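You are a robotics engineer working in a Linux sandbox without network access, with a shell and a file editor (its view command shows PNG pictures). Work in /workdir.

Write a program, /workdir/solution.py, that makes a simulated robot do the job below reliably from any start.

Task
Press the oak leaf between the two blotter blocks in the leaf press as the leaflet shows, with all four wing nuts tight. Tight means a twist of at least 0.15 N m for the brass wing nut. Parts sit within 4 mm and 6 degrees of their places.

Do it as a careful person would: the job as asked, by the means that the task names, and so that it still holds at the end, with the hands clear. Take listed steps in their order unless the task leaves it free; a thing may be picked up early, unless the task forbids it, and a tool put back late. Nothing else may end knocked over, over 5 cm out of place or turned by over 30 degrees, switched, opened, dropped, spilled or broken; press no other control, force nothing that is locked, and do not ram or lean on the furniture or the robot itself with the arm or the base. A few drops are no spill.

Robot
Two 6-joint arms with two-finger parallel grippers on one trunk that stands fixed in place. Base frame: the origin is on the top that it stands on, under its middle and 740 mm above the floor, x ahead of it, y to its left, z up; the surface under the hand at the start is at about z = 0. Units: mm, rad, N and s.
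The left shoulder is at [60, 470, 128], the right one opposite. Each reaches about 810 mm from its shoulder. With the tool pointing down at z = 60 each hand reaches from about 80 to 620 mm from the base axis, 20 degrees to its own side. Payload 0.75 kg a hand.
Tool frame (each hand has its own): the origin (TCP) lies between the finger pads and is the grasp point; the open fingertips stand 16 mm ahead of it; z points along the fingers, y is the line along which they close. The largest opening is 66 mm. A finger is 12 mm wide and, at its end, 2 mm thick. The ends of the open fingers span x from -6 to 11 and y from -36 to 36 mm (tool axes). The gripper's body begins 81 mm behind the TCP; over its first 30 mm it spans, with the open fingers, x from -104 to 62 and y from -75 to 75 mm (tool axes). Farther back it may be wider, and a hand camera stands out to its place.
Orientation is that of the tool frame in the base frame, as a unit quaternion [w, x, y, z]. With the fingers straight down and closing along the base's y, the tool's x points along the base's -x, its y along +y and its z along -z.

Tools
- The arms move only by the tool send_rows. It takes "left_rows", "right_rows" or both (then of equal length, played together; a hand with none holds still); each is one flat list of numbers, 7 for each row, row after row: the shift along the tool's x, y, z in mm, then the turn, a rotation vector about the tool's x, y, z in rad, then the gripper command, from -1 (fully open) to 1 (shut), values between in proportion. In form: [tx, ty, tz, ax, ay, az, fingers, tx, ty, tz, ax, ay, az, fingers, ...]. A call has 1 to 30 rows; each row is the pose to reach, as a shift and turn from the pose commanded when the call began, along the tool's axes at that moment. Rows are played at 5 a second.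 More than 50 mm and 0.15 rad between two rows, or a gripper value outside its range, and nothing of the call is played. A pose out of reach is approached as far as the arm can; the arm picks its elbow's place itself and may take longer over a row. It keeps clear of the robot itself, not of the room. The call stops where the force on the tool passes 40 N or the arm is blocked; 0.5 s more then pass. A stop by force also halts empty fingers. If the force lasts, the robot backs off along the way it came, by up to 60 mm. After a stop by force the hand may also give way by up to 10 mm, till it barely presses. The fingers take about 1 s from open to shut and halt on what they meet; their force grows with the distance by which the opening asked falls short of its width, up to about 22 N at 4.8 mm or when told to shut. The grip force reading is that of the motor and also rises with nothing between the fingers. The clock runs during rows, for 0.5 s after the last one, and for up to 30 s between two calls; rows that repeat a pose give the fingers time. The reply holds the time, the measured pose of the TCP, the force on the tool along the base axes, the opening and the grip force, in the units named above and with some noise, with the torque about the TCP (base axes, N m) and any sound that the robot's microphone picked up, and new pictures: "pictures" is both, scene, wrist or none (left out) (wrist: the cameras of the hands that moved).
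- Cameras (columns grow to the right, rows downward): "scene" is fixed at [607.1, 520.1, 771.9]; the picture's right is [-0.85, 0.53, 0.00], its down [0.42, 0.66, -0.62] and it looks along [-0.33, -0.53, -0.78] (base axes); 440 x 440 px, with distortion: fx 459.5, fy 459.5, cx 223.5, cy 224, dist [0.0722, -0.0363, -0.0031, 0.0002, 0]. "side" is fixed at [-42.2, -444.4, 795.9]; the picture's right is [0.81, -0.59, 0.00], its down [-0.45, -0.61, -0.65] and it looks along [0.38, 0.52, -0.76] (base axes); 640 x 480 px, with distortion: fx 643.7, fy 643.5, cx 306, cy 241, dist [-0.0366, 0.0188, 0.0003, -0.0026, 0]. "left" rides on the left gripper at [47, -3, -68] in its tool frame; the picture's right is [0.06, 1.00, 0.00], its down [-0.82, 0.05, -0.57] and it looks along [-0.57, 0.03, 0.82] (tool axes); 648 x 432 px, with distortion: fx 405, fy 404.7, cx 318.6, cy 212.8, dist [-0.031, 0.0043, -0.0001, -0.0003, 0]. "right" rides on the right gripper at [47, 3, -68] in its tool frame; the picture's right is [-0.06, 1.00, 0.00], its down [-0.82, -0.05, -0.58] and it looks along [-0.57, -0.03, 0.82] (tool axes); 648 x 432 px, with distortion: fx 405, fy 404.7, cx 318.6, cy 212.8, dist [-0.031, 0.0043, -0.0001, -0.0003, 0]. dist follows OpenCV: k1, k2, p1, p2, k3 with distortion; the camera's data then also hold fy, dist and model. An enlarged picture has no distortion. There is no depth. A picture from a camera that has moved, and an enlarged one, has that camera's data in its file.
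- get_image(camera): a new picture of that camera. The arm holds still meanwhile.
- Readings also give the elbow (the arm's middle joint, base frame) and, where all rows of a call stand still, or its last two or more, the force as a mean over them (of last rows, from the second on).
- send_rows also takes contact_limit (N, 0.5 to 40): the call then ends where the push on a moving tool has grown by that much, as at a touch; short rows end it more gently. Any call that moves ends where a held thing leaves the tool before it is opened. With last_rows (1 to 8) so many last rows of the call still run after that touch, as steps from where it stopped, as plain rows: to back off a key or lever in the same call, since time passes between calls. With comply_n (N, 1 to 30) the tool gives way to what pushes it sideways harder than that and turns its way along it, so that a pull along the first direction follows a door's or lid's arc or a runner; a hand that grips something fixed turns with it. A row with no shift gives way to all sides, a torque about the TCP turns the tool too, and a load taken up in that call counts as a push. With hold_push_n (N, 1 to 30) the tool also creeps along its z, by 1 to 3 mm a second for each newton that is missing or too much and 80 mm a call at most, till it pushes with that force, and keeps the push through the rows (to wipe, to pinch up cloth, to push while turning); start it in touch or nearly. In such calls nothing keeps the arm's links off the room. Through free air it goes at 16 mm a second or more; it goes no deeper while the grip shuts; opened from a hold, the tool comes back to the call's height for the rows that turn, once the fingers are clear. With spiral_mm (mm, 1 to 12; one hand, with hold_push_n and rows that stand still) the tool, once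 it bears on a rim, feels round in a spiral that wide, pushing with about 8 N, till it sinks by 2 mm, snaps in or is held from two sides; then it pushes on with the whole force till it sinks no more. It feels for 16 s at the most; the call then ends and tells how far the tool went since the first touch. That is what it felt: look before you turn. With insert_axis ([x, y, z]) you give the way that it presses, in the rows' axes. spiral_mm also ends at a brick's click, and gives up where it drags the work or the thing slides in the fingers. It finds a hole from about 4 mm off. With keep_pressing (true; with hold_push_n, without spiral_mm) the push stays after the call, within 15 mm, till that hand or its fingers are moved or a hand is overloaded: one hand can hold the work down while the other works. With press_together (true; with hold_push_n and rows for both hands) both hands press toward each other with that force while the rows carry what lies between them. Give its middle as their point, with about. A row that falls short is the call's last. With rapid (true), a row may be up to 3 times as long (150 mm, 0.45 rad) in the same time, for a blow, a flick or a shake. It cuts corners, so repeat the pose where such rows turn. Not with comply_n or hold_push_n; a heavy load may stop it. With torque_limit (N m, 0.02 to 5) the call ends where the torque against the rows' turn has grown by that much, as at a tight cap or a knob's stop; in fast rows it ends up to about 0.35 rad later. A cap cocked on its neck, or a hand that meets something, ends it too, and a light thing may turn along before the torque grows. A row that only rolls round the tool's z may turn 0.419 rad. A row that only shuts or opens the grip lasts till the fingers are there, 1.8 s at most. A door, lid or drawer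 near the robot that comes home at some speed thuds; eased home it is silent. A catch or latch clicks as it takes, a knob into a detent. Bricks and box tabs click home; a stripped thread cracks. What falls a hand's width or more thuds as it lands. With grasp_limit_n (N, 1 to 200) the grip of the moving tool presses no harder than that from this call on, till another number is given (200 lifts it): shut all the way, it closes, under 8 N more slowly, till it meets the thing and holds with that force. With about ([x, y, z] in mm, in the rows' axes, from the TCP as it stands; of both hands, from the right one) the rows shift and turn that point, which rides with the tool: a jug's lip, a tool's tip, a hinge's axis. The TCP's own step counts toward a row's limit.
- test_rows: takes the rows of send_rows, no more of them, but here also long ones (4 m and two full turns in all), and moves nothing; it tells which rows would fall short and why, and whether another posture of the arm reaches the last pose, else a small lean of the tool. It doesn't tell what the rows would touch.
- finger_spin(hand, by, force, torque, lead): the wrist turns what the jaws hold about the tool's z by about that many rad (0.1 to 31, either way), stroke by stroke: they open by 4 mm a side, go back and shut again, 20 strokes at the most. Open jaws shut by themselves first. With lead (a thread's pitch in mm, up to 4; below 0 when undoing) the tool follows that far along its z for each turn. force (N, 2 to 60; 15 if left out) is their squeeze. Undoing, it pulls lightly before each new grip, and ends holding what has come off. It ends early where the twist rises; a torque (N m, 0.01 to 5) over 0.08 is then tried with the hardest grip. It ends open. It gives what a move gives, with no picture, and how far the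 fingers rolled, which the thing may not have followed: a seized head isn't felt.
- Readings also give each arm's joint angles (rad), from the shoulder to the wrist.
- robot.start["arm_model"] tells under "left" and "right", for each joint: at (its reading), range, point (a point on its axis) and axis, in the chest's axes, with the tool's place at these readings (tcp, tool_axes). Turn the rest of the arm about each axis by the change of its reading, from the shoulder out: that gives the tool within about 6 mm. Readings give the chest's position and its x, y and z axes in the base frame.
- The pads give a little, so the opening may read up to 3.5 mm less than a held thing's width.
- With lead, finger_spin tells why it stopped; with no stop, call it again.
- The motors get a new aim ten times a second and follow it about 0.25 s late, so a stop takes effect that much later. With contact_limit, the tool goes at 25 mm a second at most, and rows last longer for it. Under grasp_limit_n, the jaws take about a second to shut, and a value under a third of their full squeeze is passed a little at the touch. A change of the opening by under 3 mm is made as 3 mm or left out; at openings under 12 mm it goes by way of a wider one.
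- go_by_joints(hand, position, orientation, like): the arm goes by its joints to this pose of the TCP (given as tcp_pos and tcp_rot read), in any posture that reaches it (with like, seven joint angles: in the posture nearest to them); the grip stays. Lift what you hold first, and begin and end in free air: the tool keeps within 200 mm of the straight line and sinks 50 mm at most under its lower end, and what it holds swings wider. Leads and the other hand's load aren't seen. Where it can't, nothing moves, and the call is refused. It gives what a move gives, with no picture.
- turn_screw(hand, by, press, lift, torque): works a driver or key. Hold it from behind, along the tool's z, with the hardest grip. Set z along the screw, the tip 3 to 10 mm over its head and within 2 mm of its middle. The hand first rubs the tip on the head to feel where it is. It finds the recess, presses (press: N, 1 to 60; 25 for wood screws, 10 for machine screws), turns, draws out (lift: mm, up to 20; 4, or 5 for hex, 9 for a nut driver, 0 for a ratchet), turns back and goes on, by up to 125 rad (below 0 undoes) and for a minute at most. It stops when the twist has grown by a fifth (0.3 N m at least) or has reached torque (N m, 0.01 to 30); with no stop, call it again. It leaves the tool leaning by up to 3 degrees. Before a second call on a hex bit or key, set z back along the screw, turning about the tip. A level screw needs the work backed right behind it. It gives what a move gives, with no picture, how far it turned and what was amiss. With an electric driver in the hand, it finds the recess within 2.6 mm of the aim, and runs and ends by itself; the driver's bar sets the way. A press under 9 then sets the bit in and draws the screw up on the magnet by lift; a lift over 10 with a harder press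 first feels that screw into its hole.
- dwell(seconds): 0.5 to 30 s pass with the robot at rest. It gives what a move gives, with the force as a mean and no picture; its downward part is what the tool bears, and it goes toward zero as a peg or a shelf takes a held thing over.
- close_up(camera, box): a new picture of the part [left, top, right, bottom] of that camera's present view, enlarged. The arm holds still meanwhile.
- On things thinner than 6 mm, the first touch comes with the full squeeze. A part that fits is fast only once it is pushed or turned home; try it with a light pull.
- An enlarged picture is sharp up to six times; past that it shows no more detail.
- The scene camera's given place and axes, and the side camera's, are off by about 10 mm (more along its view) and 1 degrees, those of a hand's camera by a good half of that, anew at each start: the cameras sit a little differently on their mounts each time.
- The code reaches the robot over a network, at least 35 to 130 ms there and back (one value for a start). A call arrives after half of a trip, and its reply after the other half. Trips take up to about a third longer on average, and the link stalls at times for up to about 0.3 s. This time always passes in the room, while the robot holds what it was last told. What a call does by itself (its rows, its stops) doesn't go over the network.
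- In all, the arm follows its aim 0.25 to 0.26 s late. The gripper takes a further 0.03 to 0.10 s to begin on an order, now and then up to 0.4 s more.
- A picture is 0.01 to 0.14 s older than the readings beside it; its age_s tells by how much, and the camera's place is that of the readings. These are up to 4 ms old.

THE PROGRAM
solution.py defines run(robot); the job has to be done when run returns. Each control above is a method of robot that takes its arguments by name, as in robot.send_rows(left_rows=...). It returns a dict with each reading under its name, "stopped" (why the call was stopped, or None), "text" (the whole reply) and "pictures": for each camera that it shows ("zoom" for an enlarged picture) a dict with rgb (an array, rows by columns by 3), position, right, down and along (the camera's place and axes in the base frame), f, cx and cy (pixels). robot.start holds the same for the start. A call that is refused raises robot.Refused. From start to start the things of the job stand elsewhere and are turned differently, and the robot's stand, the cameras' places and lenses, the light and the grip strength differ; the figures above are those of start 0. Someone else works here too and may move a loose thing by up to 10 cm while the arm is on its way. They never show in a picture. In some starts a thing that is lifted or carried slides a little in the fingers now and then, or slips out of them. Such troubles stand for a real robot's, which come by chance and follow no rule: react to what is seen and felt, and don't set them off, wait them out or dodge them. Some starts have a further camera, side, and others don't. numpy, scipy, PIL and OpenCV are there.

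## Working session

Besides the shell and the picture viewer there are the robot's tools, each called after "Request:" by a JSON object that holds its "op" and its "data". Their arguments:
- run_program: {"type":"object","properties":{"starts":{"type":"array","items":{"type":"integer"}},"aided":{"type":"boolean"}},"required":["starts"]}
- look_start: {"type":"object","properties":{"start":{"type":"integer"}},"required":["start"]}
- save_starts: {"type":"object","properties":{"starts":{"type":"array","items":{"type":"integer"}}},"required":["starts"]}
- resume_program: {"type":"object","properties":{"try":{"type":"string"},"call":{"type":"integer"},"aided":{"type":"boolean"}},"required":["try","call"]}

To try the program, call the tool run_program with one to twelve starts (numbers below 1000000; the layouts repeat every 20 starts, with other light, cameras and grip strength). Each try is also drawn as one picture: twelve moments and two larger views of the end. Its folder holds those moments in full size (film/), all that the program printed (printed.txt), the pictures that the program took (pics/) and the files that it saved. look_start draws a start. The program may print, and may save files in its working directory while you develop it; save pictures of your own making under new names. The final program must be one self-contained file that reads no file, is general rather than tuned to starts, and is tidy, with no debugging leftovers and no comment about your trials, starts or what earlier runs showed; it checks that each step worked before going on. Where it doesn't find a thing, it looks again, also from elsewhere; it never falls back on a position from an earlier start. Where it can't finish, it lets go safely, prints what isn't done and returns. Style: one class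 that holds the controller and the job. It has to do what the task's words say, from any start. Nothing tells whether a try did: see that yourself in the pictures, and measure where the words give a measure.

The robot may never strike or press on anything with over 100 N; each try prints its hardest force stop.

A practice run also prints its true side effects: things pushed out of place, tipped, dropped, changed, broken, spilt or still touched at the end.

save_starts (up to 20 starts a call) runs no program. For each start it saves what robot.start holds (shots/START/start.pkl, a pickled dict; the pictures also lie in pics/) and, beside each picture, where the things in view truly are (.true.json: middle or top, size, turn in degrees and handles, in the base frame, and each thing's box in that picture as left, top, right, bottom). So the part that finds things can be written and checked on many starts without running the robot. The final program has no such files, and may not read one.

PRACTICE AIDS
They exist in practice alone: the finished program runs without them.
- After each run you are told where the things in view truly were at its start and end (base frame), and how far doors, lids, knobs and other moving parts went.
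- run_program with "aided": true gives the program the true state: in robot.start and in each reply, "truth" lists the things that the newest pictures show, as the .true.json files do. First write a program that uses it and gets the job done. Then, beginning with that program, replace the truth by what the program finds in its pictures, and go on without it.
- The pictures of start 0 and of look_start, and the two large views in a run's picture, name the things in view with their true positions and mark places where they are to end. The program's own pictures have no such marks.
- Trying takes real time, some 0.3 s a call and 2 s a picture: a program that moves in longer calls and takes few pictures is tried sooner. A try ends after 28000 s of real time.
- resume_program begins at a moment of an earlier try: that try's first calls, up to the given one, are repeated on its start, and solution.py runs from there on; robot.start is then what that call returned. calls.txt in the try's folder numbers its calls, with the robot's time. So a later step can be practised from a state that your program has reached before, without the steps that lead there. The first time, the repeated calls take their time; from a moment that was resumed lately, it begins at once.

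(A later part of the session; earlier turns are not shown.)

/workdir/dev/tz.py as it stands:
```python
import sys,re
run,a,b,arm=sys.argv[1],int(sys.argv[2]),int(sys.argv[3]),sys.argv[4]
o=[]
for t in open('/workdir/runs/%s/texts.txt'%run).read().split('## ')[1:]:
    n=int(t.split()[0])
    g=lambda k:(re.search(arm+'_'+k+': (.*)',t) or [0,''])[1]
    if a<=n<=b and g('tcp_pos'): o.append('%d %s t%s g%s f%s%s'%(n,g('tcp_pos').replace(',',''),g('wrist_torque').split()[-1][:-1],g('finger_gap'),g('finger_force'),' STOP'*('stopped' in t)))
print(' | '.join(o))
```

Request:
{"op": "run_program", "data": {"starts": [100,101,102,103,104,105,106,107,108,109,110,111]}}

```text
start 100: the program ran to its end; ended at 1712 s after 1303 calls; force stops 0; side effects: none; picture: runs/064_start100/film.png
truly, at the start (base frame, mm): leaf press base middle [333.0, 8.0, 40.0], turned 13.0 degrees; blotter block middle [268.0, 281.0, 26.0], turned -91.0 degrees; blotter block middle [448.0, 279.0, 26.0], turned -91.0 degrees; orange oak leaf middle [358.0, 285.0, 22.0], turned -91.0 degrees; press top plate middle [283.0, -194.0, 43.0], turned -91.0 degrees; brass wing nut middle [388.0, -155.0, 20.0], turned -91.0 degrees; brass wing nut middle [458.0, -156.0, 20.0], turned -91.0 degrees; brass wing nut middle [387.0, -235.0, 20.0], turned -91.0 degrees; brass wing nut middle [457.0, -236.0, 20.0], turned -91.0 degrees; press parts board middle [360.0, 45.0, 11.0], turned -91.0 degrees; leaf press leaflet middle [618.0, 46.0, 133.0], turned -90.0 degrees
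truly, at the end (base frame, mm): leaf press base middle [302.0, -13.0, 40.0], turned 6.0 degrees; blotter block middle [301.0, -13.0, 33.0], turned 6.0 degrees; blotter block middle [299.0, -14.0, 44.0], turned 6.0 degrees; orange oak leaf middle [304.0, -13.0, 39.0], turned -174.0 degrees; press top plate middle [301.0, -14.0, 72.0], turned -174.0 degrees; brass wing nut middle [386.0, 36.0, 73.0], turned 164.0 degrees; brass wing nut middle [395.0, -42.0, 73.0], turned 70.0 degrees; brass wing nut middle [218.0, -61.0, 73.0], turned 90.0 degrees; brass wing nut middle [209.0, 17.0, 73.0], turned 108.0 degrees; striped runner middle [391.0, 530.0, 15.0], its own corners [[391.0, 505.0, 1.0], [244.0, 578.0, 25.0], [261.0, 447.0, 1.0], [548.0, 498.0, 1.0]], 25% lying open; press parts board middle [360.0, 45.0, 11.0], turned -91.0 degrees
The leaf is pressed.

start 101: the program ran to its end; ended at 1756 s after 1368 calls; force stops 0; side effects: none; picture: runs/064_start101/film.png
truly, at the start (base frame, mm): leaf press base middle [247.0, 94.0, 40.0], turned -55.0 degrees; blotter block middle [217.0, 313.0, 26.0], turned -91.0 degrees; blotter block middle [397.0, 311.0, 26.0], turned -91.0 degrees; orange oak leaf middle [307.0, 317.0, 22.0], turned -91.0 degrees; press top plate middle [230.0, -162.0, 43.0], turned -91.0 degrees; brass wing nut middle [336.0, -124.0, 20.0], turned -91.0 degrees; brass wing nut middle [406.0, -125.0, 20.0], turned -91.0 degrees; brass wing nut middle [334.0, -204.0, 20.0], turned -91.0 degrees; brass wing nut middle [404.0, -205.0, 20.0], turned -91.0 degrees; press parts board middle [308.0, 77.0, 11.0], turned -91.0 degrees; leaf press leaflet middle [575.0, 35.0, 133.0], turned -90.0 degrees
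truly, at the end (base frame, mm): leaf press base middle [250.0, 96.0, 40.0], turned -56.0 degrees; blotter block middle [249.0, 96.0, 33.0], turned -56.0 degrees; blotter block middle [251.0, 97.0, 44.0], turned -56.0 degrees; orange oak leaf middle [248.0, 101.0, 39.0], turned -56.0 degrees; press top plate middle [251.0, 97.0, 72.0], turned -56.0 degrees; brass wing nut middle [332.0, 44.0, 73.0], turned 158.0 degrees; brass wing nut middle [168.0, 148.0, 73.0], turned 126.0 degrees; brass wing nut middle [267.0, 0.0, 73.0], turned 88.0 degrees; brass wing nut middle [233.0, 192.0, 73.0], turned 154.0 degrees; striped runner middle [341.0, 530.0, 15.0], its own corners [[341.0, 505.0, 1.0], [194.0, 578.0, 25.0], [211.0, 447.0, 1.0], [498.0, 498.0, 1.0]], 25% lying open; press parts board middle [309.0, 77.0, 11.0], turned -91.0 degrees; leaf press leaflet middle [575.0, 35.0, 133.0], turned -90.0 degrees
The leaf is pressed.

start 102: the program ran to its end; ended at 1683 s after 1300 calls; force stops 0; side effects: none; picture: runs/064_start102/film.png
truly, at the start (base frame, mm): leaf press base middle [250.0, 85.0, 40.0], turned -7.0 degrees; blotter block middle [215.0, 254.0, 26.0], turned -90.0 degrees; blotter block middle [395.0, 255.0, 26.0], turned -90.0 degrees; orange oak leaf middle [305.0, 260.0, 22.0], turned -90.0 degrees; press top plate middle [237.0, -220.0, 43.0], turned -90.0 degrees; brass wing nut middle [342.0, -180.0, 20.0], turned -90.0 degrees; brass wing nut middle [390.0, -185.0, 16.0], turned 26.0 degrees; brass wing nut middle [354.0, -243.0, 16.0], turned 94.0 degrees; brass wing nut middle [413.0, -260.0, 20.0], turned -90.0 degrees; press parts board middle [311.0, 20.0, 11.0], turned -90.0 degrees; leaf press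 leaflet middle [569.0, -44.0, 133.0], turned -89.0 degrees; striped runner middle [341.0, 479.0, 15.0], its own corners [[341.0, 455.0, 1.0], [194.0, 528.0, 25.0], [211.0, 397.0, 1.0], [498.0, 447.0, 1.0]], 25% lying open
truly, at the end (base frame, mm): leaf press base middle [249.0, 90.0, 40.0], turned -8.0 degrees; blotter block middle [248.0, 90.0, 33.0], turned -8.0 degrees; blotter block middle [249.0, 91.0, 44.0], turned -8.0 degrees; orange oak leaf middle [245.0, 91.0, 39.0], turned -8.0 degrees; press top plate middle [250.0, 91.0, 72.0], turned -8.0 degrees; brass wing nut middle [156.0, 63.0, 73.0], turned 110.0 degrees; brass wing nut middle [332.0, 39.0, 73.0], turned -32.0 degrees; brass wing nut middle [343.0, 116.0, 73.0], turned -19.0 degrees; brass wing nut middle [166.0, 140.0, 73.0], turned 143.0 degrees; striped runner middle [341.0, 479.0, 15.0], its own corners [[341.0, 455.0, 1.0], [194.0, 528.0, 25.0], [211.0, 397.0, 1.0], [498.0, 447.0, 1.0]], 25% lying open; press parts board middle [311.0, 20.0, 11.0], turned -90.0 degrees; leaf press leaflet middle [569.0, -44.0, 133.0], turned -89.0 degrees
The leaf is pressed.

start 103: the program ran to its end; ended at 2173 s after 1587 calls; force stops 0; side effects: none; picture: runs/064_start103/film.png
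truly, at the start (base frame, mm): leaf press base middle [298.0, 115.0, 40.0], turned -29.0 degrees; blotter block middle [260.0, 320.0, 26.0], turned -90.0 degrees; blotter block middle [440.0, 320.0, 26.0], turned -90.0 degrees; orange oak leaf middle [350.0, 325.0, 22.0], turned -90.0 degrees; press top plate middle [280.0, -155.0, 43.0], turned -90.0 degrees; brass wing nut middle [385.0, -115.0, 20.0], turned -90.0 degrees; brass wing nut middle [455.0, -115.0, 20.0], turned -90.0 degrees; brass wing nut middle [395.0, -192.0, 16.0], turned -108.0 degrees; brass wing nut middle [455.0, -195.0, 20.0], turned -90.0 degrees; press parts board middle [355.0, 85.0, 11.0], turned -90.0 degrees; leaf press leaflet middle [619.0, 58.0, 133.0], turned -91.0 degrees; striped runner middle [391.0, 579.0, 15.0], its own corners [[391.0, 555.0, 1.0], [244.0, 628.0, 25.0], [261.0, 497.0, 1.0], [548.0, 547.0, 1.0]], 25% lying open
truly, at the end (base frame, mm): leaf press base middle [302.0, 116.0, 40.0], turned -29.0 degrees; blotter block middle [301.0, 116.0, 33.0], turned -29.0 degrees; blotter block middle [302.0, 117.0, 44.0], turned -29.0 degrees; orange oak leaf middle [298.0, 119.0, 39.0], turned -28.0 degrees; press top plate middle [302.0, 116.0, 72.0], turned -29.0 degrees; brass wing nut middle [205.0, 126.0, 73.0], turned 143.0 degrees; brass wing nut middle [398.0, 107.0, 73.0], turned 167.0 degrees; brass wing nut middle [360.0, 39.0, 73.0], turned -29.0 degrees; brass wing nut middle [243.0, 194.0, 73.0], turned 160.0 degrees; striped runner middle [391.0, 579.0, 15.0], its own corners [[391.0, 555.0, 1.0], [244.0, 628.0, 25.0], [261.0, 497.0, 1.0], [548.0, 547.0, 1.0]], 25% lying open; press parts board middle [356.0, 85.0, 11.0], turned -90.0 degrees
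Trying again: the left arm was stopped: stopped in row 6 (left hand): the held thing left the tool; the commanded pose is now the measured one
Trying again: the left arm was stopped: stopped in row 1 (left hand): the held thing left the tool; the commanded pose is now the measured one
Trying again: the top plate did not go over the studs
Trying again: the upper blotter does not sit in its place
Trying again: the right arm was stopped: stopped in row 7 (right hand): the held thing left the tool; the commanded pose is now the measured one
The leaf is pressed.

start 104: the program ran to its end; ended at 1793 s after 1290 calls; force stops 0; side effects: none; picture: runs/064_start104/film.png
truly, at the start (base frame, mm): leaf press base middle [297.0, 29.0, 40.0], turned 25.0 degrees; blotter block middle [210.0, 220.0, 26.0], turned -90.0 degrees; blotter block middle [390.0, 220.0, 26.0], turned -90.0 degrees; orange oak leaf middle [300.0, 225.0, 22.0], turned -90.0 degrees; press top plate middle [230.0, -255.0, 43.0], turned -90.0 degrees; brass wing nut middle [335.0, -215.0, 20.0], turned -90.0 degrees; brass wing nut middle [405.0, -215.0, 20.0], turned -90.0 degrees; brass wing nut middle [335.0, -295.0, 20.0], turned -90.0 degrees; brass wing nut middle [405.0, -295.0, 20.0], turned -90.0 degrees; press parts board middle [305.0, -15.0, 11.0], turned -90.0 degrees; leaf press leaflet middle [561.0, 5.0, 133.0], turned -89.0 degrees; striped runner middle [341.0, 480.0, 15.0], its own corners [[341.0, 455.0, 1.0], [194.0, 528.0, 25.0], [211.0, 397.0, 1.0], [498.0, 448.0, 1.0]], 25% lying open
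truly, at the end (base frame, mm): leaf press base middle [298.0, 31.0, 40.0], turned 24.0 degrees; blotter block middle [295.0, 32.0, 44.0], turned 25.0 degrees; blotter block middle [297.0, 31.0, 33.0], turned 23.0 degrees; orange oak leaf middle [293.0, 29.0, 39.0], turned 23.0 degrees; press top plate middle [296.0, 32.0, 72.0], turned -156.0 degrees; brass wing nut middle [395.0, 30.0, 73.0], turned 155.0 degrees; brass wing nut middle [364.0, 102.0, 73.0], turned 88.0 degrees; brass wing nut middle [231.0, -41.0, 73.0], turned 113.0 degrees; brass wing nut middle [200.0, 31.0, 73.0], turned 65.0 degrees; striped runner middle [341.0, 480.0, 15.0], its own corners [[341.0, 455.0, 1.0], [194.0, 528.0, 25.0], [211.0, 397.0, 1.0], [498.0, 448.0, 1.0]], 25% lying open; press parts board middle [305.0, -15.0, 11.0], turned -90.0 degrees
The leaf is pressed.

start 105: the program ran to its end; ended at 1680 s after 1286 calls; force stops 0; side effects: none; picture: runs/064_start105/film.png
truly, at the start (base frame, mm): leaf press base middle [312.0, 57.0, 40.0], turned -72.0 degrees; blotter block middle [255.0, 273.0, 26.0], turned -89.0 degrees; blotter block middle [435.0, 276.0, 26.0], turned -89.0 degrees; orange oak leaf middle [345.0, 279.0, 22.0], turned -89.0 degrees; press top plate middle [283.0, -202.0, 43.0], turned -89.0 degrees; brass wing nut middle [387.0, -160.0, 20.0], turned -89.0 degrees; brass wing nut middle [457.0, -159.0, 20.0], turned -89.0 degrees; brass wing nut middle [389.0, -240.0, 20.0], turned -89.0 degrees; brass wing nut middle [448.0, -251.0, 16.0], turned -34.0 degrees; press parts board middle [354.0, 40.0, 11.0], turned -89.0 degrees; leaf press leaflet middle [620.0, 26.0, 133.0], turned -89.0 degrees
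truly, at the end (base frame, mm): leaf press base middle [315.0, 59.0, 40.0], turned -75.0 degrees; blotter block middle [316.0, 59.0, 33.0], turned -76.0 degrees; orange oak leaf middle [315.0, 64.0, 39.0], turned -76.0 degrees; press top plate middle [316.0, 60.0, 72.0], turned -75.0 degrees; brass wing nut middle [375.0, -17.0, 73.0], turned 90.0 degrees; brass wing nut middle [299.0, -37.0, 73.0], turned 79.0 degrees; brass wing nut middle [255.0, 135.0, 73.0], turned -47.0 degrees; brass wing nut middle [330.0, 155.0, 73.0], turned 161.0 degrees; striped runner middle [391.0, 529.0, 15.0], its own corners [[391.0, 505.0, 1.0], [244.0, 578.0, 25.0], [261.0, 447.0, 1.0], [548.0, 497.0, 1.0]], 25% lying open; press parts board middle [354.0, 40.0, 11.0], turned -89.0 degrees
Trying again: the right arm was stopped: stopped in row 30 (right hand): the held thing left the tool; the commanded pose is now the measured one
The leaf is pressed.

start 106: the program ran to its end; ended at 2346 s after 1831 calls; force stops 0; side effects: none; picture: runs/064_start106/film.png
truly, at the start (base frame, mm): leaf press base middle [245.0, -1.0, 40.0], turned 31.0 degrees; blotter block middle [210.0, 220.0, 26.0], turned -90.0 degrees; blotter block middle [390.0, 220.0, 26.0], turned -90.0 degrees; orange oak leaf middle [300.0, 225.0, 22.0], turned -90.0 degrees; press top plate middle [230.0, -255.0, 43.0], turned -90.0 degrees; brass wing nut middle [345.0, -225.0, 15.0], turned 96.0 degrees; brass wing nut middle [416.0, -207.0, 16.0], turned -70.0 degrees; brass wing nut middle [335.0, -295.0, 20.0], turned -90.0 degrees; brass wing nut middle [414.0, -280.0, 16.0], turned -104.0 degrees; press parts board middle [305.0, -15.0, 11.0], turned -90.0 degrees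; leaf press leaflet middle [564.0, -4.0, 133.0], turned -91.0 degrees
truly, at the end (base frame, mm): leaf press base middle [246.0, 2.0, 40.0], turned 28.0 degrees; blotter block middle [246.0, 2.0, 44.0], turned -152.0 degrees; blotter block middle [247.0, 1.0, 33.0], turned -152.0 degrees; orange oak leaf middle [250.0, 3.0, 39.0], turned -152.0 degrees; press top plate middle [246.0, 1.0, 72.0], turned -152.0 degrees; brass wing nut middle [343.0, 9.0, 73.0], turned -106.0 degrees; brass wing nut middle [150.0, -5.0, 73.0], turned -127.0 degrees; brass wing nut middle [186.0, -74.0, 73.0], turned 11.0 degrees; brass wing nut middle [307.0, 78.0, 73.0], turned 136.0 degrees; striped runner middle [341.0, 480.0, 15.0], its own corners [[341.0, 455.0, 1.0], [194.0, 528.0, 25.0], [211.0, 397.0, 1.0], [498.0, 448.0, 1.0]], 25% lying open; press parts board middle [305.0, -15.0, 11.0], turned -90.0 degrees
Trying again: the right arm was stopped: stopped in row 3 (right hand): the held thing left the tool; the commanded pose is now the measured one
Trying again: a wing nut has slipped
Trying again: the fingers slipped off a wing nut
The leaf is pressed.

start 107: the program ran to its end; ended at 1717 s after 1352 calls; force stops 0; side effects: none; picture: runs/064_start107/film.png
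truly, at the start (base frame, mm): leaf press base middle [262.0, -49.0, 40.0], turned 174.0 degrees; blotter block middle [216.0, 228.0, 26.0], turned -92.0 degrees; blotter block middle [396.0, 223.0, 26.0], turned -92.0 degrees; orange oak leaf middle [306.0, 231.0, 22.0], turned -92.0 degrees; press top plate middle [221.0, -247.0, 43.0], turned -92.0 degrees; brass wing nut middle [313.0, -204.0, 16.0], turned -17.0 degrees; brass wing nut middle [398.0, -212.0, 20.0], turned -92.0 degrees; brass wing nut middle [325.0, -290.0, 20.0], turned -92.0 degrees; brass wing nut middle [392.0, -304.0, 16.0], turned 84.0 degrees; press parts board middle [304.0, -10.0, 11.0], turned -92.0 degrees; leaf press leaflet middle [571.0, -54.0, 133.0], turned -90.0 degrees
truly, at the end (base frame, mm): leaf press base middle [260.0, -48.0, 40.0], turned 173.0 degrees; blotter block middle [259.0, -47.0, 44.0], turned -7.0 degrees; blotter block middle [260.0, -48.0, 33.0], turned -6.0 degrees; orange oak leaf middle [264.0, -48.0, 39.0], turned 172.0 degrees; press top plate middle [260.0, -48.0, 72.0], turned 173.0 degrees; brass wing nut middle [353.0, -19.0, 73.0], turned -83.0 degrees; brass wing nut middle [167.0, -76.0, 73.0], turned 88.0 degrees; brass wing nut middle [344.0, -97.0, 73.0], turned 69.0 degrees; brass wing nut middle [176.0, 1.0, 73.0], turned -79.0 degrees; striped runner middle [341.0, 479.0, 15.0], its own corners [[341.0, 455.0, 1.0], [194.0, 528.0, 25.0], [211.0, 397.0, 1.0], [498.0, 447.0, 1.0]], 25% lying open; press parts board middle [304.0, -9.0, 11.0], turned -92.0 degrees; leaf press leaflet middle [571.0, -54.0, 133.0], turned -90.0 degrees
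Trying again: a wing nut is not where it was
Trying again: the fingers slipped off a wing nut
The leaf is pressed.

start 108: the program ran to its end; ended at 1962 s after 1517 calls; force stops 0; side effects: none; picture: runs/064_start108/film.png
truly, at the start (base frame, mm): leaf press base middle [291.0, 26.0, 40.0], turned 1.0 degrees; blotter block middle [217.0, 320.0, 26.0], turned -92.0 degrees; blotter block middle [397.0, 313.0, 26.0], turned -92.0 degrees; orange oak leaf middle [307.0, 322.0, 22.0], turned -92.0 degrees; press top plate middle [218.0, -155.0, 43.0], turned -92.0 degrees; brass wing nut middle [325.0, -120.0, 20.0], turned -92.0 degrees; brass wing nut middle [394.0, -122.0, 20.0], turned -92.0 degrees; brass wing nut middle [321.0, -199.0, 20.0], turned -92.0 degrees; brass wing nut middle [400.0, -204.0, 16.0], turned -92.0 degrees; press parts board middle [302.0, 82.0, 11.0], turned -92.0 degrees; leaf press leaflet middle [575.0, 85.0, 133.0], turned -90.0 degrees
truly, at the end (base frame, mm): leaf press base middle [293.0, 31.0, 40.0], turned -2.0 degrees; blotter block middle [293.0, 31.0, 44.0], turned -2.0 degrees; blotter block middle [293.0, 31.0, 33.0], turned -2.0 degrees; orange oak leaf middle [287.0, 30.0, 39.0], turned 2.0 degrees; press top plate middle [294.0, 33.0, 72.0], turned 178.0 degrees; brass wing nut middle [380.0, -11.0, 73.0], turned 82.0 degrees; brass wing nut middle [203.0, -4.0, 73.0], turned -105.0 degrees; brass wing nut middle [205.0, 74.0, 73.0], turned 14.0 degrees; brass wing nut middle [383.0, 67.0, 73.0], turned -29.0 degrees; striped runner middle [341.0, 579.0, 15.0], its own corners [[341.0, 555.0, 1.0], [194.0, 628.0, 25.0], [211.0, 497.0, 1.0], [498.0, 547.0, 1.0]], 25% lying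 open; press parts board middle [303.0, 82.0, 11.0], turned -92.0 degrees; leaf press leaflet middle [575.0, 85.0, 133.0], turned -90.0 degrees
Trying again: the fingers slipped off a wing nut
Trying again: the fingers slipped off a wing nut
The leaf is pressed.

start 109: the program ran to its end; ended at 1697 s after 1321 calls; force stops 0; side effects: none; picture: runs/064_start109/film.png
truly, at the start (base frame, mm): leaf press base middle [255.0, 85.0, 40.0], turned -90.0 degrees; blotter block middle [210.0, 320.0, 26.0], turned -90.0 degrees; blotter block middle [390.0, 320.0, 26.0], turned -90.0 degrees; orange oak leaf middle [300.0, 325.0, 22.0], turned -90.0 degrees; press top plate middle [230.0, -155.0, 43.0], turned -90.0 degrees; brass wing nut middle [335.0, -115.0, 20.0], turned -90.0 degrees; brass wing nut middle [405.0, -115.0, 20.0], turned -90.0 degrees; brass wing nut middle [335.0, -195.0, 20.0], turned -90.0 degrees; brass wing nut middle [423.0, -216.0, 16.0], turned -118.0 degrees; press parts board middle [305.0, 85.0, 11.0], turned -90.0 degrees; leaf press leaflet middle [566.0, 109.0, 133.0], turned -91.0 degrees
truly, at the end (base frame, mm): leaf press base middle [255.0, 86.0, 40.0], turned -92.0 degrees; blotter block middle [255.0, 87.0, 33.0], turned -92.0 degrees; blotter block middle [256.0, 87.0, 44.0], turned -92.0 degrees; orange oak leaf middle [256.0, 91.0, 39.0], turned -93.0 degrees; press top plate middle [257.0, 86.0, 72.0], turned -92.0 degrees; brass wing nut middle [291.0, -5.0, 73.0], turned 96.0 degrees; brass wing nut middle [220.0, 176.0, 73.0], turned 140.0 degrees; brass wing nut middle [213.0, -2.0, 73.0], turned 81.0 degrees; brass wing nut middle [298.0, 173.0, 73.0], turned -57.0 degrees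; striped runner middle [341.0, 579.0, 15.0], its own corners [[341.0, 555.0, 1.0], [194.0, 628.0, 25.0], [211.0, 497.0, 1.0], [498.0, 547.0, 1.0]], 25% lying open; press parts board middle [305.0, 85.0, 11.0], turned -90.0 degrees; leaf press leaflet middle [566.0, 109.0, 133.0], turned -91.0 degrees
The leaf is pressed.

start 110: the program ran to its end; ended at 1784 s after 1318 calls; force stops 0; side effects: none; picture: runs/064_start110/film.png
truly, at the start (base frame, mm): leaf press base middle [295.0, 22.0, 40.0], turned -62.0 degrees; blotter block middle [219.0, 250.0, 26.0], turned -92.0 degrees; blotter block middle [398.0, 243.0, 26.0], turned -92.0 degrees; orange oak leaf middle [309.0, 251.0, 22.0], turned -92.0 degrees; press top plate middle [219.0, -225.0, 43.0], turned -92.0 degrees; brass wing nut middle [325.0, -190.0, 20.0], turned -92.0 degrees; brass wing nut middle [395.0, -193.0, 20.0], turned -92.0 degrees; brass wing nut middle [322.0, -270.0, 20.0], turned -92.0 degrees; brass wing nut middle [392.0, -273.0, 20.0], turned -92.0 degrees; press parts board middle [304.0, 11.0, 11.0], turned -92.0 degrees; leaf press leaflet middle [575.0, -15.0, 133.0], turned -90.0 degrees; striped runner middle [341.0, 479.0, 15.0], its own corners [[341.0, 455.0, 1.0], [194.0, 528.0, 25.0], [211.0, 397.0, 1.0], [498.0, 447.0, 1.0]], 25% lying open
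truly, at the end (base frame, mm): leaf press base middle [298.0, 24.0, 40.0], turned -64.0 degrees; blotter block middle [300.0, 25.0, 33.0], turned -64.0 degrees; blotter block middle [300.0, 24.0, 44.0], turned -64.0 degrees; press top plate middle [299.0, 25.0, 72.0], turned -64.0 degrees; brass wing nut middle [372.0, -38.0, 73.0], turned 75.0 degrees; brass wing nut middle [293.0, 121.0, 73.0], turned 155.0 degrees; brass wing nut middle [303.0, -73.0, 73.0], turned 71.0 degrees; brass wing nut middle [223.0, 86.0, 73.0], turned 139.0 degrees; striped runner middle [341.0, 479.0, 15.0], its own corners [[341.0, 455.0, 1.0], [194.0, 528.0, 25.0], [211.0, 397.0, 1.0], [498.0, 447.0, 1.0]], 25% lying open; press parts board middle [304.0, 12.0, 11.0], turned -92.0 degrees
Trying again: the leaf does not sit in its place
The leaf is pressed.

start 111: the program ran to its end; ended at 2570 s after 1784 calls; force stops 0; side effects: none; picture: runs/064_start111/film.png
truly, at the start (base frame, mm): leaf press base middle [277.0, -8.0, 40.0], turned -179.0 degrees; blotter block middle [222.0, 228.0, 26.0], turned -92.0 degrees; blotter block middle [402.0, 220.0, 26.0], turned -92.0 degrees; orange oak leaf middle [312.0, 229.0, 22.0], turned -92.0 degrees; press top plate middle [221.0, -247.0, 43.0], turned -92.0 degrees; brass wing nut middle [328.0, -212.0, 20.0], turned -92.0 degrees; brass wing nut middle [398.0, -215.0, 20.0], turned -92.0 degrees; brass wing nut middle [340.0, -297.0, 16.0], turned 118.0 degrees; brass wing nut middle [394.0, -295.0, 20.0], turned -92.0 degrees; press parts board middle [306.0, -11.0, 11.0], turned -92.0 degrees; leaf press leaflet middle [575.0, -15.0, 133.0], turned -90.0 degrees
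truly, at the end (base frame, mm): leaf press base middle [277.0, -6.0, 40.0], turned 177.0 degrees; blotter block middle [277.0, -6.0, 33.0], turned -4.0 degrees; orange oak leaf middle [272.0, -7.0, 39.0], turned -1.0 degrees; press top plate middle [278.0, -5.0, 72.0], turned 177.0 degrees; brass wing nut middle [190.0, 37.0, 73.0], turned 73.0 degrees; brass wing nut middle [365.0, -49.0, 73.0], turned 100.0 degrees; brass wing nut middle [368.0, 29.0, 73.0], turned -56.0 degrees; brass wing nut middle [187.0, -41.0, 73.0], turned 119.0 degrees; striped runner middle [341.0, 480.0, 15.0], its own corners [[341.0, 455.0, 1.0], [194.0, 528.0, 25.0], [211.0, 397.0, 1.0], [498.0, 448.0, 1.0]], 25% lying open; press parts board middle [306.0, -11.0, 11.0], turned -93.0 degrees
Trying again: the right arm was stopped: stopped in row 12 (right hand): the held thing left the tool; the commanded pose is now the measured one
Trying again: the fingers missed the wing nut
Trying again: a wing nut has slipped
Trying again: the left arm was stopped: stopped in row 6 (left hand): the held thing left the tool; the commanded pose is now the measured one
Trying again: the right arm was stopped: stopped in row 3 (right hand): the held thing left the tool; the commanded pose is now the measured one
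Trying again: a wing nut is not on its stud
Trying again: the right arm was stopped: stopped in row 2 (right hand): the held thing left the tool; the commanded pose is now the measured one
Trying again: the right arm was stopped: stopped in row 1 (right hand): the held thing left the tool; the commanded pose is now the measured one
Trying again: the right arm was stopped: stopped in row 3 (right hand): the held thing left the tool; the commanded pose is now the measured one
The leaf is pressed.
```

```bash
cd /workdir; ls runs/064_start110 | grep -v "^[vc][0-9]" ; ls runs/064_start110/film; for s in 100 101 102 103 104 105 106 107 108 109 110 111; do echo "$s: $(grep ' check' runs/064_start$s/log.txt | tr -s ' ' | tr '\n' ';' | cut -c1-330)"; done; grep -B3 -A1 slipped runs/064_start1*/log.txt | cut -c1-190
```

```text
calls.txt
film
film.png
log.txt
pics
printed.txt
solution.py
texts.txt
00_0s.png
01_66s.png
02_113s.png
03_185s.png
04_275s.png
05_431s.png
06_596s.png
07_872s.png
08_1023s.png
09_1264s.png
10_1485s.png
11_1784s.png
100:  check 1.0 [ 0.24 0.04 0.21 -0.1 ]; check 0.96 [ 0.78 0.28 0.44 -0.12]; check 1.0 [ 0.94 0.43 0.13 -0.11];
101:  check 1.0 [ 0.55 -0.12 2.03 0.03]; check 0.98 [-0.54 0.61 2.62 -0.29]; check 1.0 [ 0.9 -0.36 2.26 -0.16];
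102:  check 1.0 [ 1.13 0.42 0.45 -0.27]; check 0.93 [ 0.56 0. 0.93 -0.04]; check 1.0 [ 0.87 -0.59 0.55 -0.38];
103:  check 1.0 [0.48 0.37 0.63 0.04]; check 0.96 [ 0.58 0.72 -0.18 0.03]; check 1.0 [ 0.17 0.45 -4.52 -0. ]; check 1.0 [-0.04 0.5 -4.05 0.01]; check 1.0 [-0.48 -0.96 0.54 -0.1 ]; check 0.68 [-0.5 -4.82 0.16 -0.56]; check 0.99 [ 0.68 1.08 -4.35 0.76]; check 1.0 [ 0.52 -0.39 0.54 -0.25];
104:  check 1.0 [ 0.05 -0.37 0.28 -0.1 ]; check 0.97 [ 0.22 -0.09 0.67 -0.3 ]; check 1.0 [ 0.43 -0.37 0.21 0.01];
105:  check 1.0 [-0.46 0.13 0.39 -0.12]; check 0.96 [-0.03 0.08 0.72 -0.36]; check 1.0 [-0.34 0.26 0.33 0.02];
106:  check 1.0 [-0.76 0.06 1.08 -0.04]; check 0.96 [ 1.28 0.53 0.09 -0.33]; check 1.0 [-0.09 0.02 1.04 0.22];
107:  check 1.0 [ 0.09 -0.3 0.76 0.29]; check 0.97 [-0.37 0.5 -0.21 -0.53]; check 1.0 [0.79 0.15 0.71 0.02];
108:  check 1.0 [ 0.28 -0.32 0.54 0.04]; check 0.96 [ 0.15 0.12 0.32 -0.25]; check 1.0 [ 0.8 -0.52 0.64 -0.2 ];
109:  check 1.0 [0.62 0.26 0.01 0.03]; check 0.97 [ 0.04 0.24 0.64 -0.37]; check 1.0 [0.21 0.01 0.13 0.02];
110:  check 1.0 [ 0.33 -0.45 0.46 0.09]; check 0.94 [-0.02 2.2 0.45 0.31]; check 1.0 [ 0.59 -0.61 -0.03 0.08]; check 0.95 [ 0.06 -0.45 0.38 -0.09]; check 1.0 [ 0.02 -0.22 0.48 -0.22];
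111:  check 1.0 [ 0.84 0.13 0.06 -0.06]; check 0.99 [-0.12 0.28 0.61 -0.31]; check 1.0 [ 0.21 -0.07 0.03 -0.23]; check 1.0 [ 0.72 -0.26 1.01 -0.23];
runs/064_start106/log.txt- held wing nut 0.92 [0.05 0.04 0.03 0.14 0.42 0.33] 35.2
runs/064_start106/log.txt- sits [0.98 0.74 0.05] 1
runs/064_start106/log.txt- not rolled 14.0 4.47064564593449
runs/064_start106/log.txt:Trying again: a wing nut has slipped
runs/064_start106/log.txt- find press 0.83 153 [251.82   2.92  30.    30.41   0.  ]
--
runs/064_start106/log.txt-  see 0.88 [ 0.06 -4.16 -0.65 -0.44  0.97 -0.56] high -1.10 turned 39.26
runs/064_start106/log.txt-  see 0.88 [-0.16  0.39 -0.09 -0.53  0.7   0.11] high -1.19 turned 39.25
runs/064_start106/log.txt-  centre [-0.06  0.77  2.51  0.29  0.17 -0.15]
runs/064_start106/log.txt:  slipped stopped in row 1 (right hand): the held thing left the tool; the commanded pose is now the measured one [0.03, 0.06, 0.06, 0.13, 0.2, 0.18, 0.25, 0.19, 0.
runs/064_start106/log.txt:Trying again: the fingers slipped off a wing nut
runs/064_start106/log.txt- find press 0.95 144 [250.5    5.    30.    28.62   0.  ]
--
runs/064_start107/log.txt-== tighten [] call 1202 t 1561 real 1615 cpu 99
runs/064_start107/log.txt-  see 0.81 [-1.46  5.06 -0.05  0.74 -0.01 -0.18] high 0.35 turned 38.01
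runs/064_start107/log.txt-  see 0.79 [ 0.11 -0.32  0.13  0.66 -0.45 -0.01] high 0.48 turned 38.01
runs/064_start107/log.txt:  slipped stopped in row 1 (right hand): the held thing left the tool; the commanded pose is now the measured one [0.03, 0.01, 0.03, 0.05, 0.2, 0.25, 0.22, 0.26, 0.
runs/064_start107/log.txt:Trying again: the fingers slipped off a wing nut
runs/064_start107/log.txt- find press 0.98 149 [264.13 -46.68  30.   173.37   0.  ]
--
runs/064_start108/log.txt-== tighten [] call 1012 t 1400 real 1475 cpu 104
runs/064_start108/log.txt-  see 0.81 [ 0.01 -2.48 -0.12  1.01 -0.68  0.25] high -0.48 turned 36.63
runs/064_start108/log.txt-  see 0.86 [-0.23 -0.1   0.11  0.78 -0.16  0.13] high -0.37 turned 36.63
runs/064_start108/log.txt:  slipped None [0, 0.01, 0.04, -0.01, 0.02, 0.08, 0.05, 0.07, 0.09, 0.02, 0.08, 0.0] 16.6
runs/064_start108/log.txt:Trying again: the fingers slipped off a wing nut
runs/064_start108/log.txt- find press 0.96 144 [294.88  26.85  30.     0.21   0.  ]
--
runs/064_start108/log.txt-  see 0.91 [ 0.34 -3.24 -0.64  0.94  1.15 90.17] high -1.01 turned 35.05
runs/064_start108/log.txt-  see 0.82 [-0.24  0.82 -0.15 -0.36 -0.08  0.01] high -1.16 turned 35.05
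runs/064_start108/log.txt-  centre [ 0.25  0.67 -3.34  0.19 -0.54 -0.07]
runs/064_start108/log.txt:  slipped stopped in row 1 (right hand): the held thing left the tool; the commanded pose is now the measured one [0, 0.07, 0.03, 0.02, 0.07, -0.01, -0.02, 0.21, 0.
runs/064_start108/log.txt:Trying again: the fingers slipped off a wing nut
runs/064_start108/log.txt- find press 0.89 133 [295.1   29.09  30.    -0.68   0.  ]
--
runs/064_start111/log.txt- held wing nut 0.84 [-0.02  0.21  0.65 -1.55 -0.65  0.48] 35.4
runs/064_start111/log.txt- sits [ 0.9  -0.21  0.67] 3
runs/064_start111/log.txt- not rolled 0.0 1.3282202750906356
runs/064_start111/log.txt:Trying again: a wing nut has slipped
runs/064_start111/log.txt- find press 0.81 155 [272.64  -4.89  30.    -1.98   0.  ]
```

View /workdir/runs/064_start110/film.png

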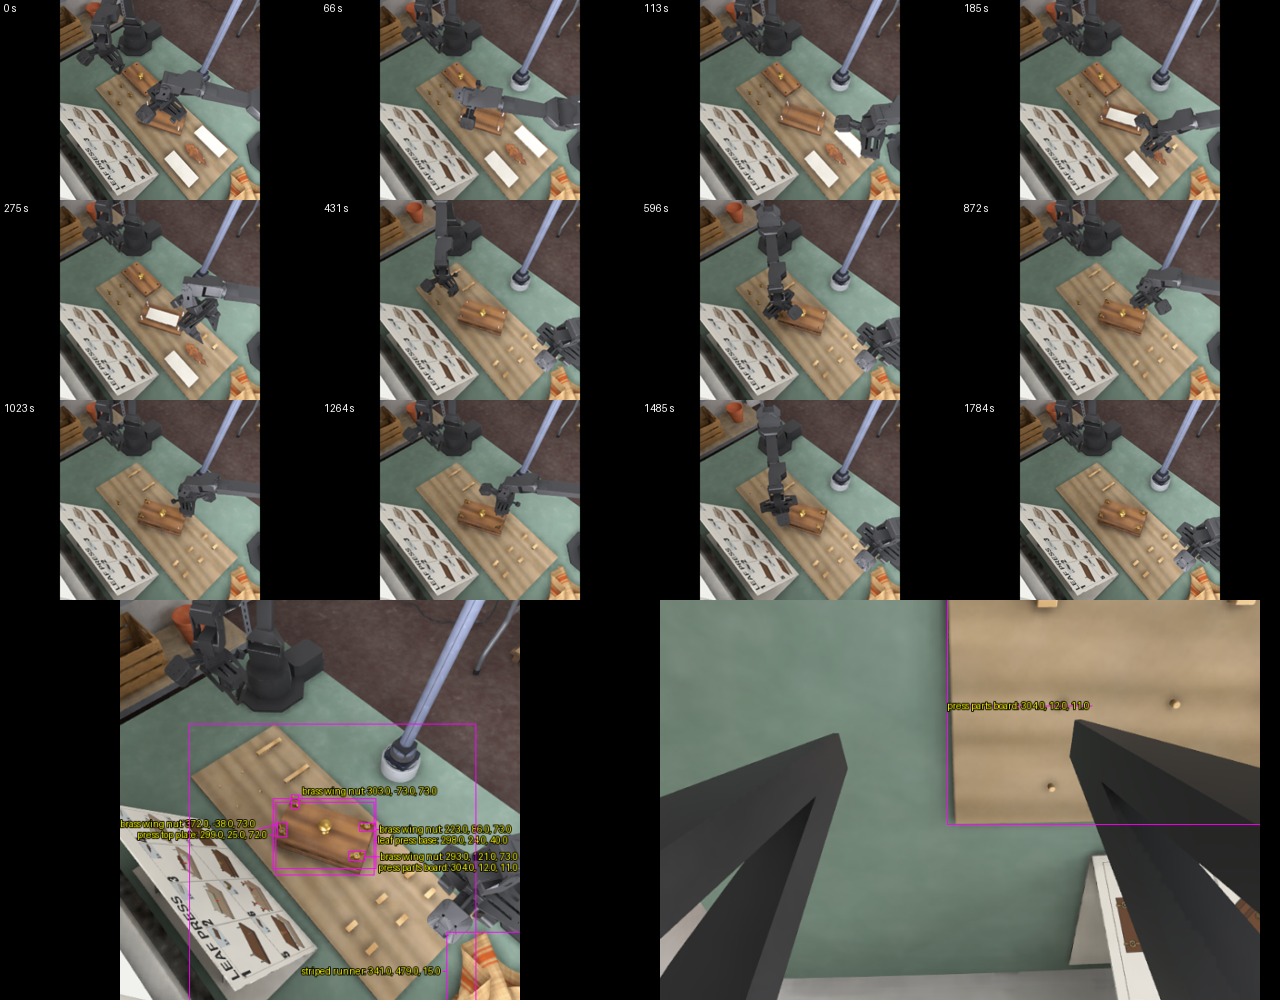

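```bash
cd /workdir && grep -A40 "call 1012" runs/064_start108/log.txt | cut -c1-260 | head -40; python3 dev/tz.py 064_start108 1012 1040 right; echo; grep -h "slipped stopped" runs/064_start1*/log.txt | sed 's/.*measured one//'
```

```text
== tighten [] call 1012 t 1400 real 1475 cpu 104
  see 0.81 [ 0.01 -2.48 -0.12  1.01 -0.68  0.25] high -0.48 turned 36.63
  see 0.86 [-0.23 -0.1   0.11  0.78 -0.16  0.13] high -0.37 turned 36.63
  slipped None [0, 0.01, 0.04, -0.01, 0.02, 0.08, 0.05, 0.07, 0.09, 0.02, 0.08, 0.0] 16.6
Trying again: the fingers slipped off a wing nut
 find press 0.96 144 [294.88  26.85  30.     0.21   0.  ]
== tighten [] call 1052 t 1454 real 1516 cpu 105
  see 0.86 [ 1.53 -0.39 -0.03  0.63  1.02  0.41] high 0.17 turned 38.13
  see 0.77 [ 0.19  0.27 -0.08  0.6   1.01 -0.  ] high 0.10 turned 38.13
  twists 27 [0.07, 0.11, 0.13, 0.14, 0.12, 0.08, 0.08, 0.06, 0.1, 0.05, 0.05, 0.02] 20.4
  turn 1.65 20.4 False 0.02
  see 0.72 [-0.16 -2.39  0.11  0.1  -0.06  6.41] high -0.05 turned 39.67
  tighten 0 38.13 -> 39.67 False
== tighten [] call 1092 t 1491 real 1572 cpu 106
  see 0.82 [ 0.65 -1.1   0.58  0.68 -0.26  0.58] high 1.22 turned 38.15
  see 0.81 [ 0.36  0.2   0.16  0.28 -0.08 -0.3 ] high 1.38 turned 38.15
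  twists 25 [0.0, 0.02, 0.09, 0.04, 0.06, -0.01, 0.04, 0.07, 0.09, 0.09, 0.12, 0.09] 20.7
  turn 1.63 20.7 False 0.09
  see 0.93 [ 0.67 -1.54 -0.75  0.15 -0.45  9.9 ] high 0.38 turned 39.61
  tighten 2 38.15 -> 39.61 False
== tighten [] call 1130 t 1532 real 1640 cpu 107
  see 0.85 [  0.     1.41  -0.67   0.14  -0.34 -57.82] high -1.20 turned 39.24
  see 0.85 [ 1.09 -0.6   1.39  0.43  0.75 -9.42] high 0.18 turned 39.41
  centre [ 0.94 -0.04 -0.86  0.3  -0.05  9.27]
  twists 12 [0, -0.02, -0.04, -0.05, -0.06, -0.03, 0.02, 0.01, 0.01, 0.13, 0.52, 0.53] 21.5
  turn 0.55 21.5 True 0.53
  see 0.91 [-0.4  -1.74 -0.45  1.21 -0.37 12.83] high -0.35 turned 39.73
  tighten 1 39.41 -> 39.73 True
== tighten [] call 1168 t 1577 real 1747 cpu 109
  see 0.91 [ 0.34 -3.24 -0.64  0.94  1.15 90.17] high -1.01 turned 35.05
  see 0.82 [-0.24  0.82 -0.15 -0.36 -0.08  0.01] high -1.16 turned 35.05
  centre [ 0.25  0.67 -3.34  0.19 -0.54 -0.07]
  slipped stopped in row 1 (right hand): the held thing left the tool; the commanded pose is now the measured one [0, 0.07, 0.03, 0.02, 0.07, -0.01, -0.02, 0.21, 0.02, 0.28, -0.01] 20.4
Trying again: the fingers slipped off a wing nut
 find press 0.89 133 [295.1   29.09  30.    -0.68   0.  ]
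== tighten [] call 1215 t 1640 real 1798 cpu 110
  see 0.95 [-2.    0.77 -0.78 -1.03  0.72 70.02] high -0.83 turned 38.44
  see 0.8 [ 0.91 -0.82  0.27  1.11  0.93 -0.03] high -0.56 turned 38.44
  centre [ 1.45  0.62 -2.18  0.08  0.15  0.09]
  twists 9 [0, 0.02, 0.02, 0.02, 0.03, 0.03, 0.22, 0.4, 0.41] 21.8
1012 [262.4 -335.4 200.1] t0.01 g47.4 f0.0 | 1013 [262.2 -335.6 200.5] t-0.02 g47.4 f0.0 | 1014 [356.2 -73.5 138.0] t-0.06 g47.4 f0.1 | 1015 [380.5 -8.0 114.8] t0.06 g47.4 f0.1 | 1016 [380.5 -8.1 115.0] t0.09 g47.4 f0.1 | 1018 [381.6 -10.0 113.5] t0.04 g47.4 f0.0 | 1019 [382.3 -12.2 91.9] t0.01 g47.4 f0.1 | 1020 [382.3 -10.7 90.2] t0.03 g47.4 f0.1 | 1021 [381.9 -11.1 90.4] t-0.04 g47.4 f0.0 | 1022 [382.4 -10.9 91.8] t-0.03 g47.4 f0.0 | 1023 [382.4 -10.8 92.0] t0.03 g47.4 f0.2 | 1024 [381.2 -9.8 92.2] t0.05 g47.4 f0.1 | 1025 [381.1 -9.8 92.2] t0.02 g47.4 f0.1 | 1026 [381.1 -9.9 92.2] t-0.02 g47.4 f0.0 | 1027 [381.2 -9.8 92.3] t-0.02 g47.4 f0.1 | 1028 [381.8 -10.5 92.8] t-0.03 g47.4 f0.1 | 1029 [381.9 -10.5 92.9] t-0.04 g47.4 f0.2 | 1031 [382.8 -11.2 92.5] t-0.02 g20.4 f0.1 | 1032 [382.9 -11.0 92.1] t0.01 g20.4 f0.1 | 1033 [382.6 -11.2 91.1] t0.04 g20.4 f0.2 | 1034 [382.6 -11.0 89.8] t-0.01 g20.4 f0.1 | 1035 [382.2 -10.9 88.8] t0.02 g20.4 f0.1 | 1036 [380.9 -10.1 89.7] t0.08 g20.7 f0.8 | 1037 [380.7 -9.9 89.9] t0.05 g20.7 f1.1 | 1038 [380.6 -9.7 90.0] t0.07 g20.7 f1.4 | 1039 [380.7 -9.3 89.7] t0.09 g20.7 f0.8 | 1040 [380.3 -9.2 91.3] t0.02 g20.7 f1.2

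 [0.03, 0.06, 0.06, 0.13, 0.2, 0.18, 0.25, 0.19, 0.25, 0.25, 0.24, 0.04] 20.0
 [0.03, 0.01, 0.03, 0.05, 0.2, 0.25, 0.22, 0.26, 0.28, 0.23, 0.28, 0.01] 20.5
 [0, 0.07, 0.03, 0.02, 0.07, -0.01, -0.02, 0.21, 0.02, 0.28, -0.01] 20.4
```

```bash
cd /workdir && ls runs/064_start108/v10[0-9][0-9].jpg | tr '\n' ' '; cat dev/mont.py
```

```text
runs/064_start108/v1011.jpg runs/064_start108/v1017.jpg runs/064_start108/v1030.jpg runs/064_start108/v1052.jpg runs/064_start108/v1055.jpg runs/064_start108/v1061.jpg runs/064_start108/v1091.jpg runs/064_start108/v1096.jpg import sys,cv2,numpy as np
def mont(files,out,cols,scale=1.0):
    ims=[cv2.imread(f) if isinstance(f,str) else f for f in files]
    ims=[i for i in ims if i is not None]
    ims=[cv2.resize(i,None,fx=scale,fy=scale,interpolation=cv2.INTER_AREA if scale<1 else cv2.INTER_CUBIC) for i in ims]
    h=max(i.shape[0] for i in ims);w=max(i.shape[1] for i in ims)
    rows=(len(ims)+cols-1)//cols
    M=np.zeros((rows*h,cols*w,3),np.uint8)
    for k,i in enumerate(ims):
        M[k//cols*h:k//cols*h+i.shape[0],k%cols*w:k%cols*w+i.shape[1]]=i
    cv2.imwrite(out,M)
if __name__=='__main__':
    mont(sys.argv[4:],sys.argv[1],int(sys.argv[2]),float(sys.argv[3]))
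```

```bash
cd /workdir && python3 dev/tz.py 064_start108 1040 1050 right; R=runs/064_start108; python3 dev/mont.py /tmp/m.png 2 0.9 $R/v1017.jpg $R/v1030.jpg $R/v1052.jpg $(ls $R/v11[6-9]*.jpg | head -3); ls $R/v11[3-9]*.jpg | tr '\n' ' '
```

```text
1040 [380.3 -9.2 91.3] t0.02 g20.7 f1.2 | 1041 [380.4 -9.1 91.3] t0.08 g20.7 f1.1 | 1042 [380.6 -9.4 91.5] t0.0 g16.6 f0.6 | 1043 [381.8 -10.3 91.8] t-0.02 g20.4 f0.2 | 1044 [381.8 -10.3 91.9] t-0.06 g25.5 f0.0 | 1045 [381.7 -10.3 92.0] t-0.07 g31.4 f0.0 | 1046 [381.9 -10.1 103.8] t-0.01 g31.4 f0.1 | 1047 [382.1 -9.9 113.8] t-0.04 g31.4 f0.0 | 1048 [380.6 -12.1 142.4] t-0.04 g31.4 f0.1 | 1049 [264.5 -333.4 201.8] t-0.02 g31.4 f0.0 | 1050 [263.9 -333.7 201.6] t0.01 g31.4 f0.0
runs/064_start108/v1134.jpg runs/064_start108/v1142.jpg runs/064_start108/v1167.jpg runs/064_start108/v117.jpg runs/064_start108/v1173.jpg runs/064_start108/v1182.jpg runs/064_start108/v119.jpg 
```

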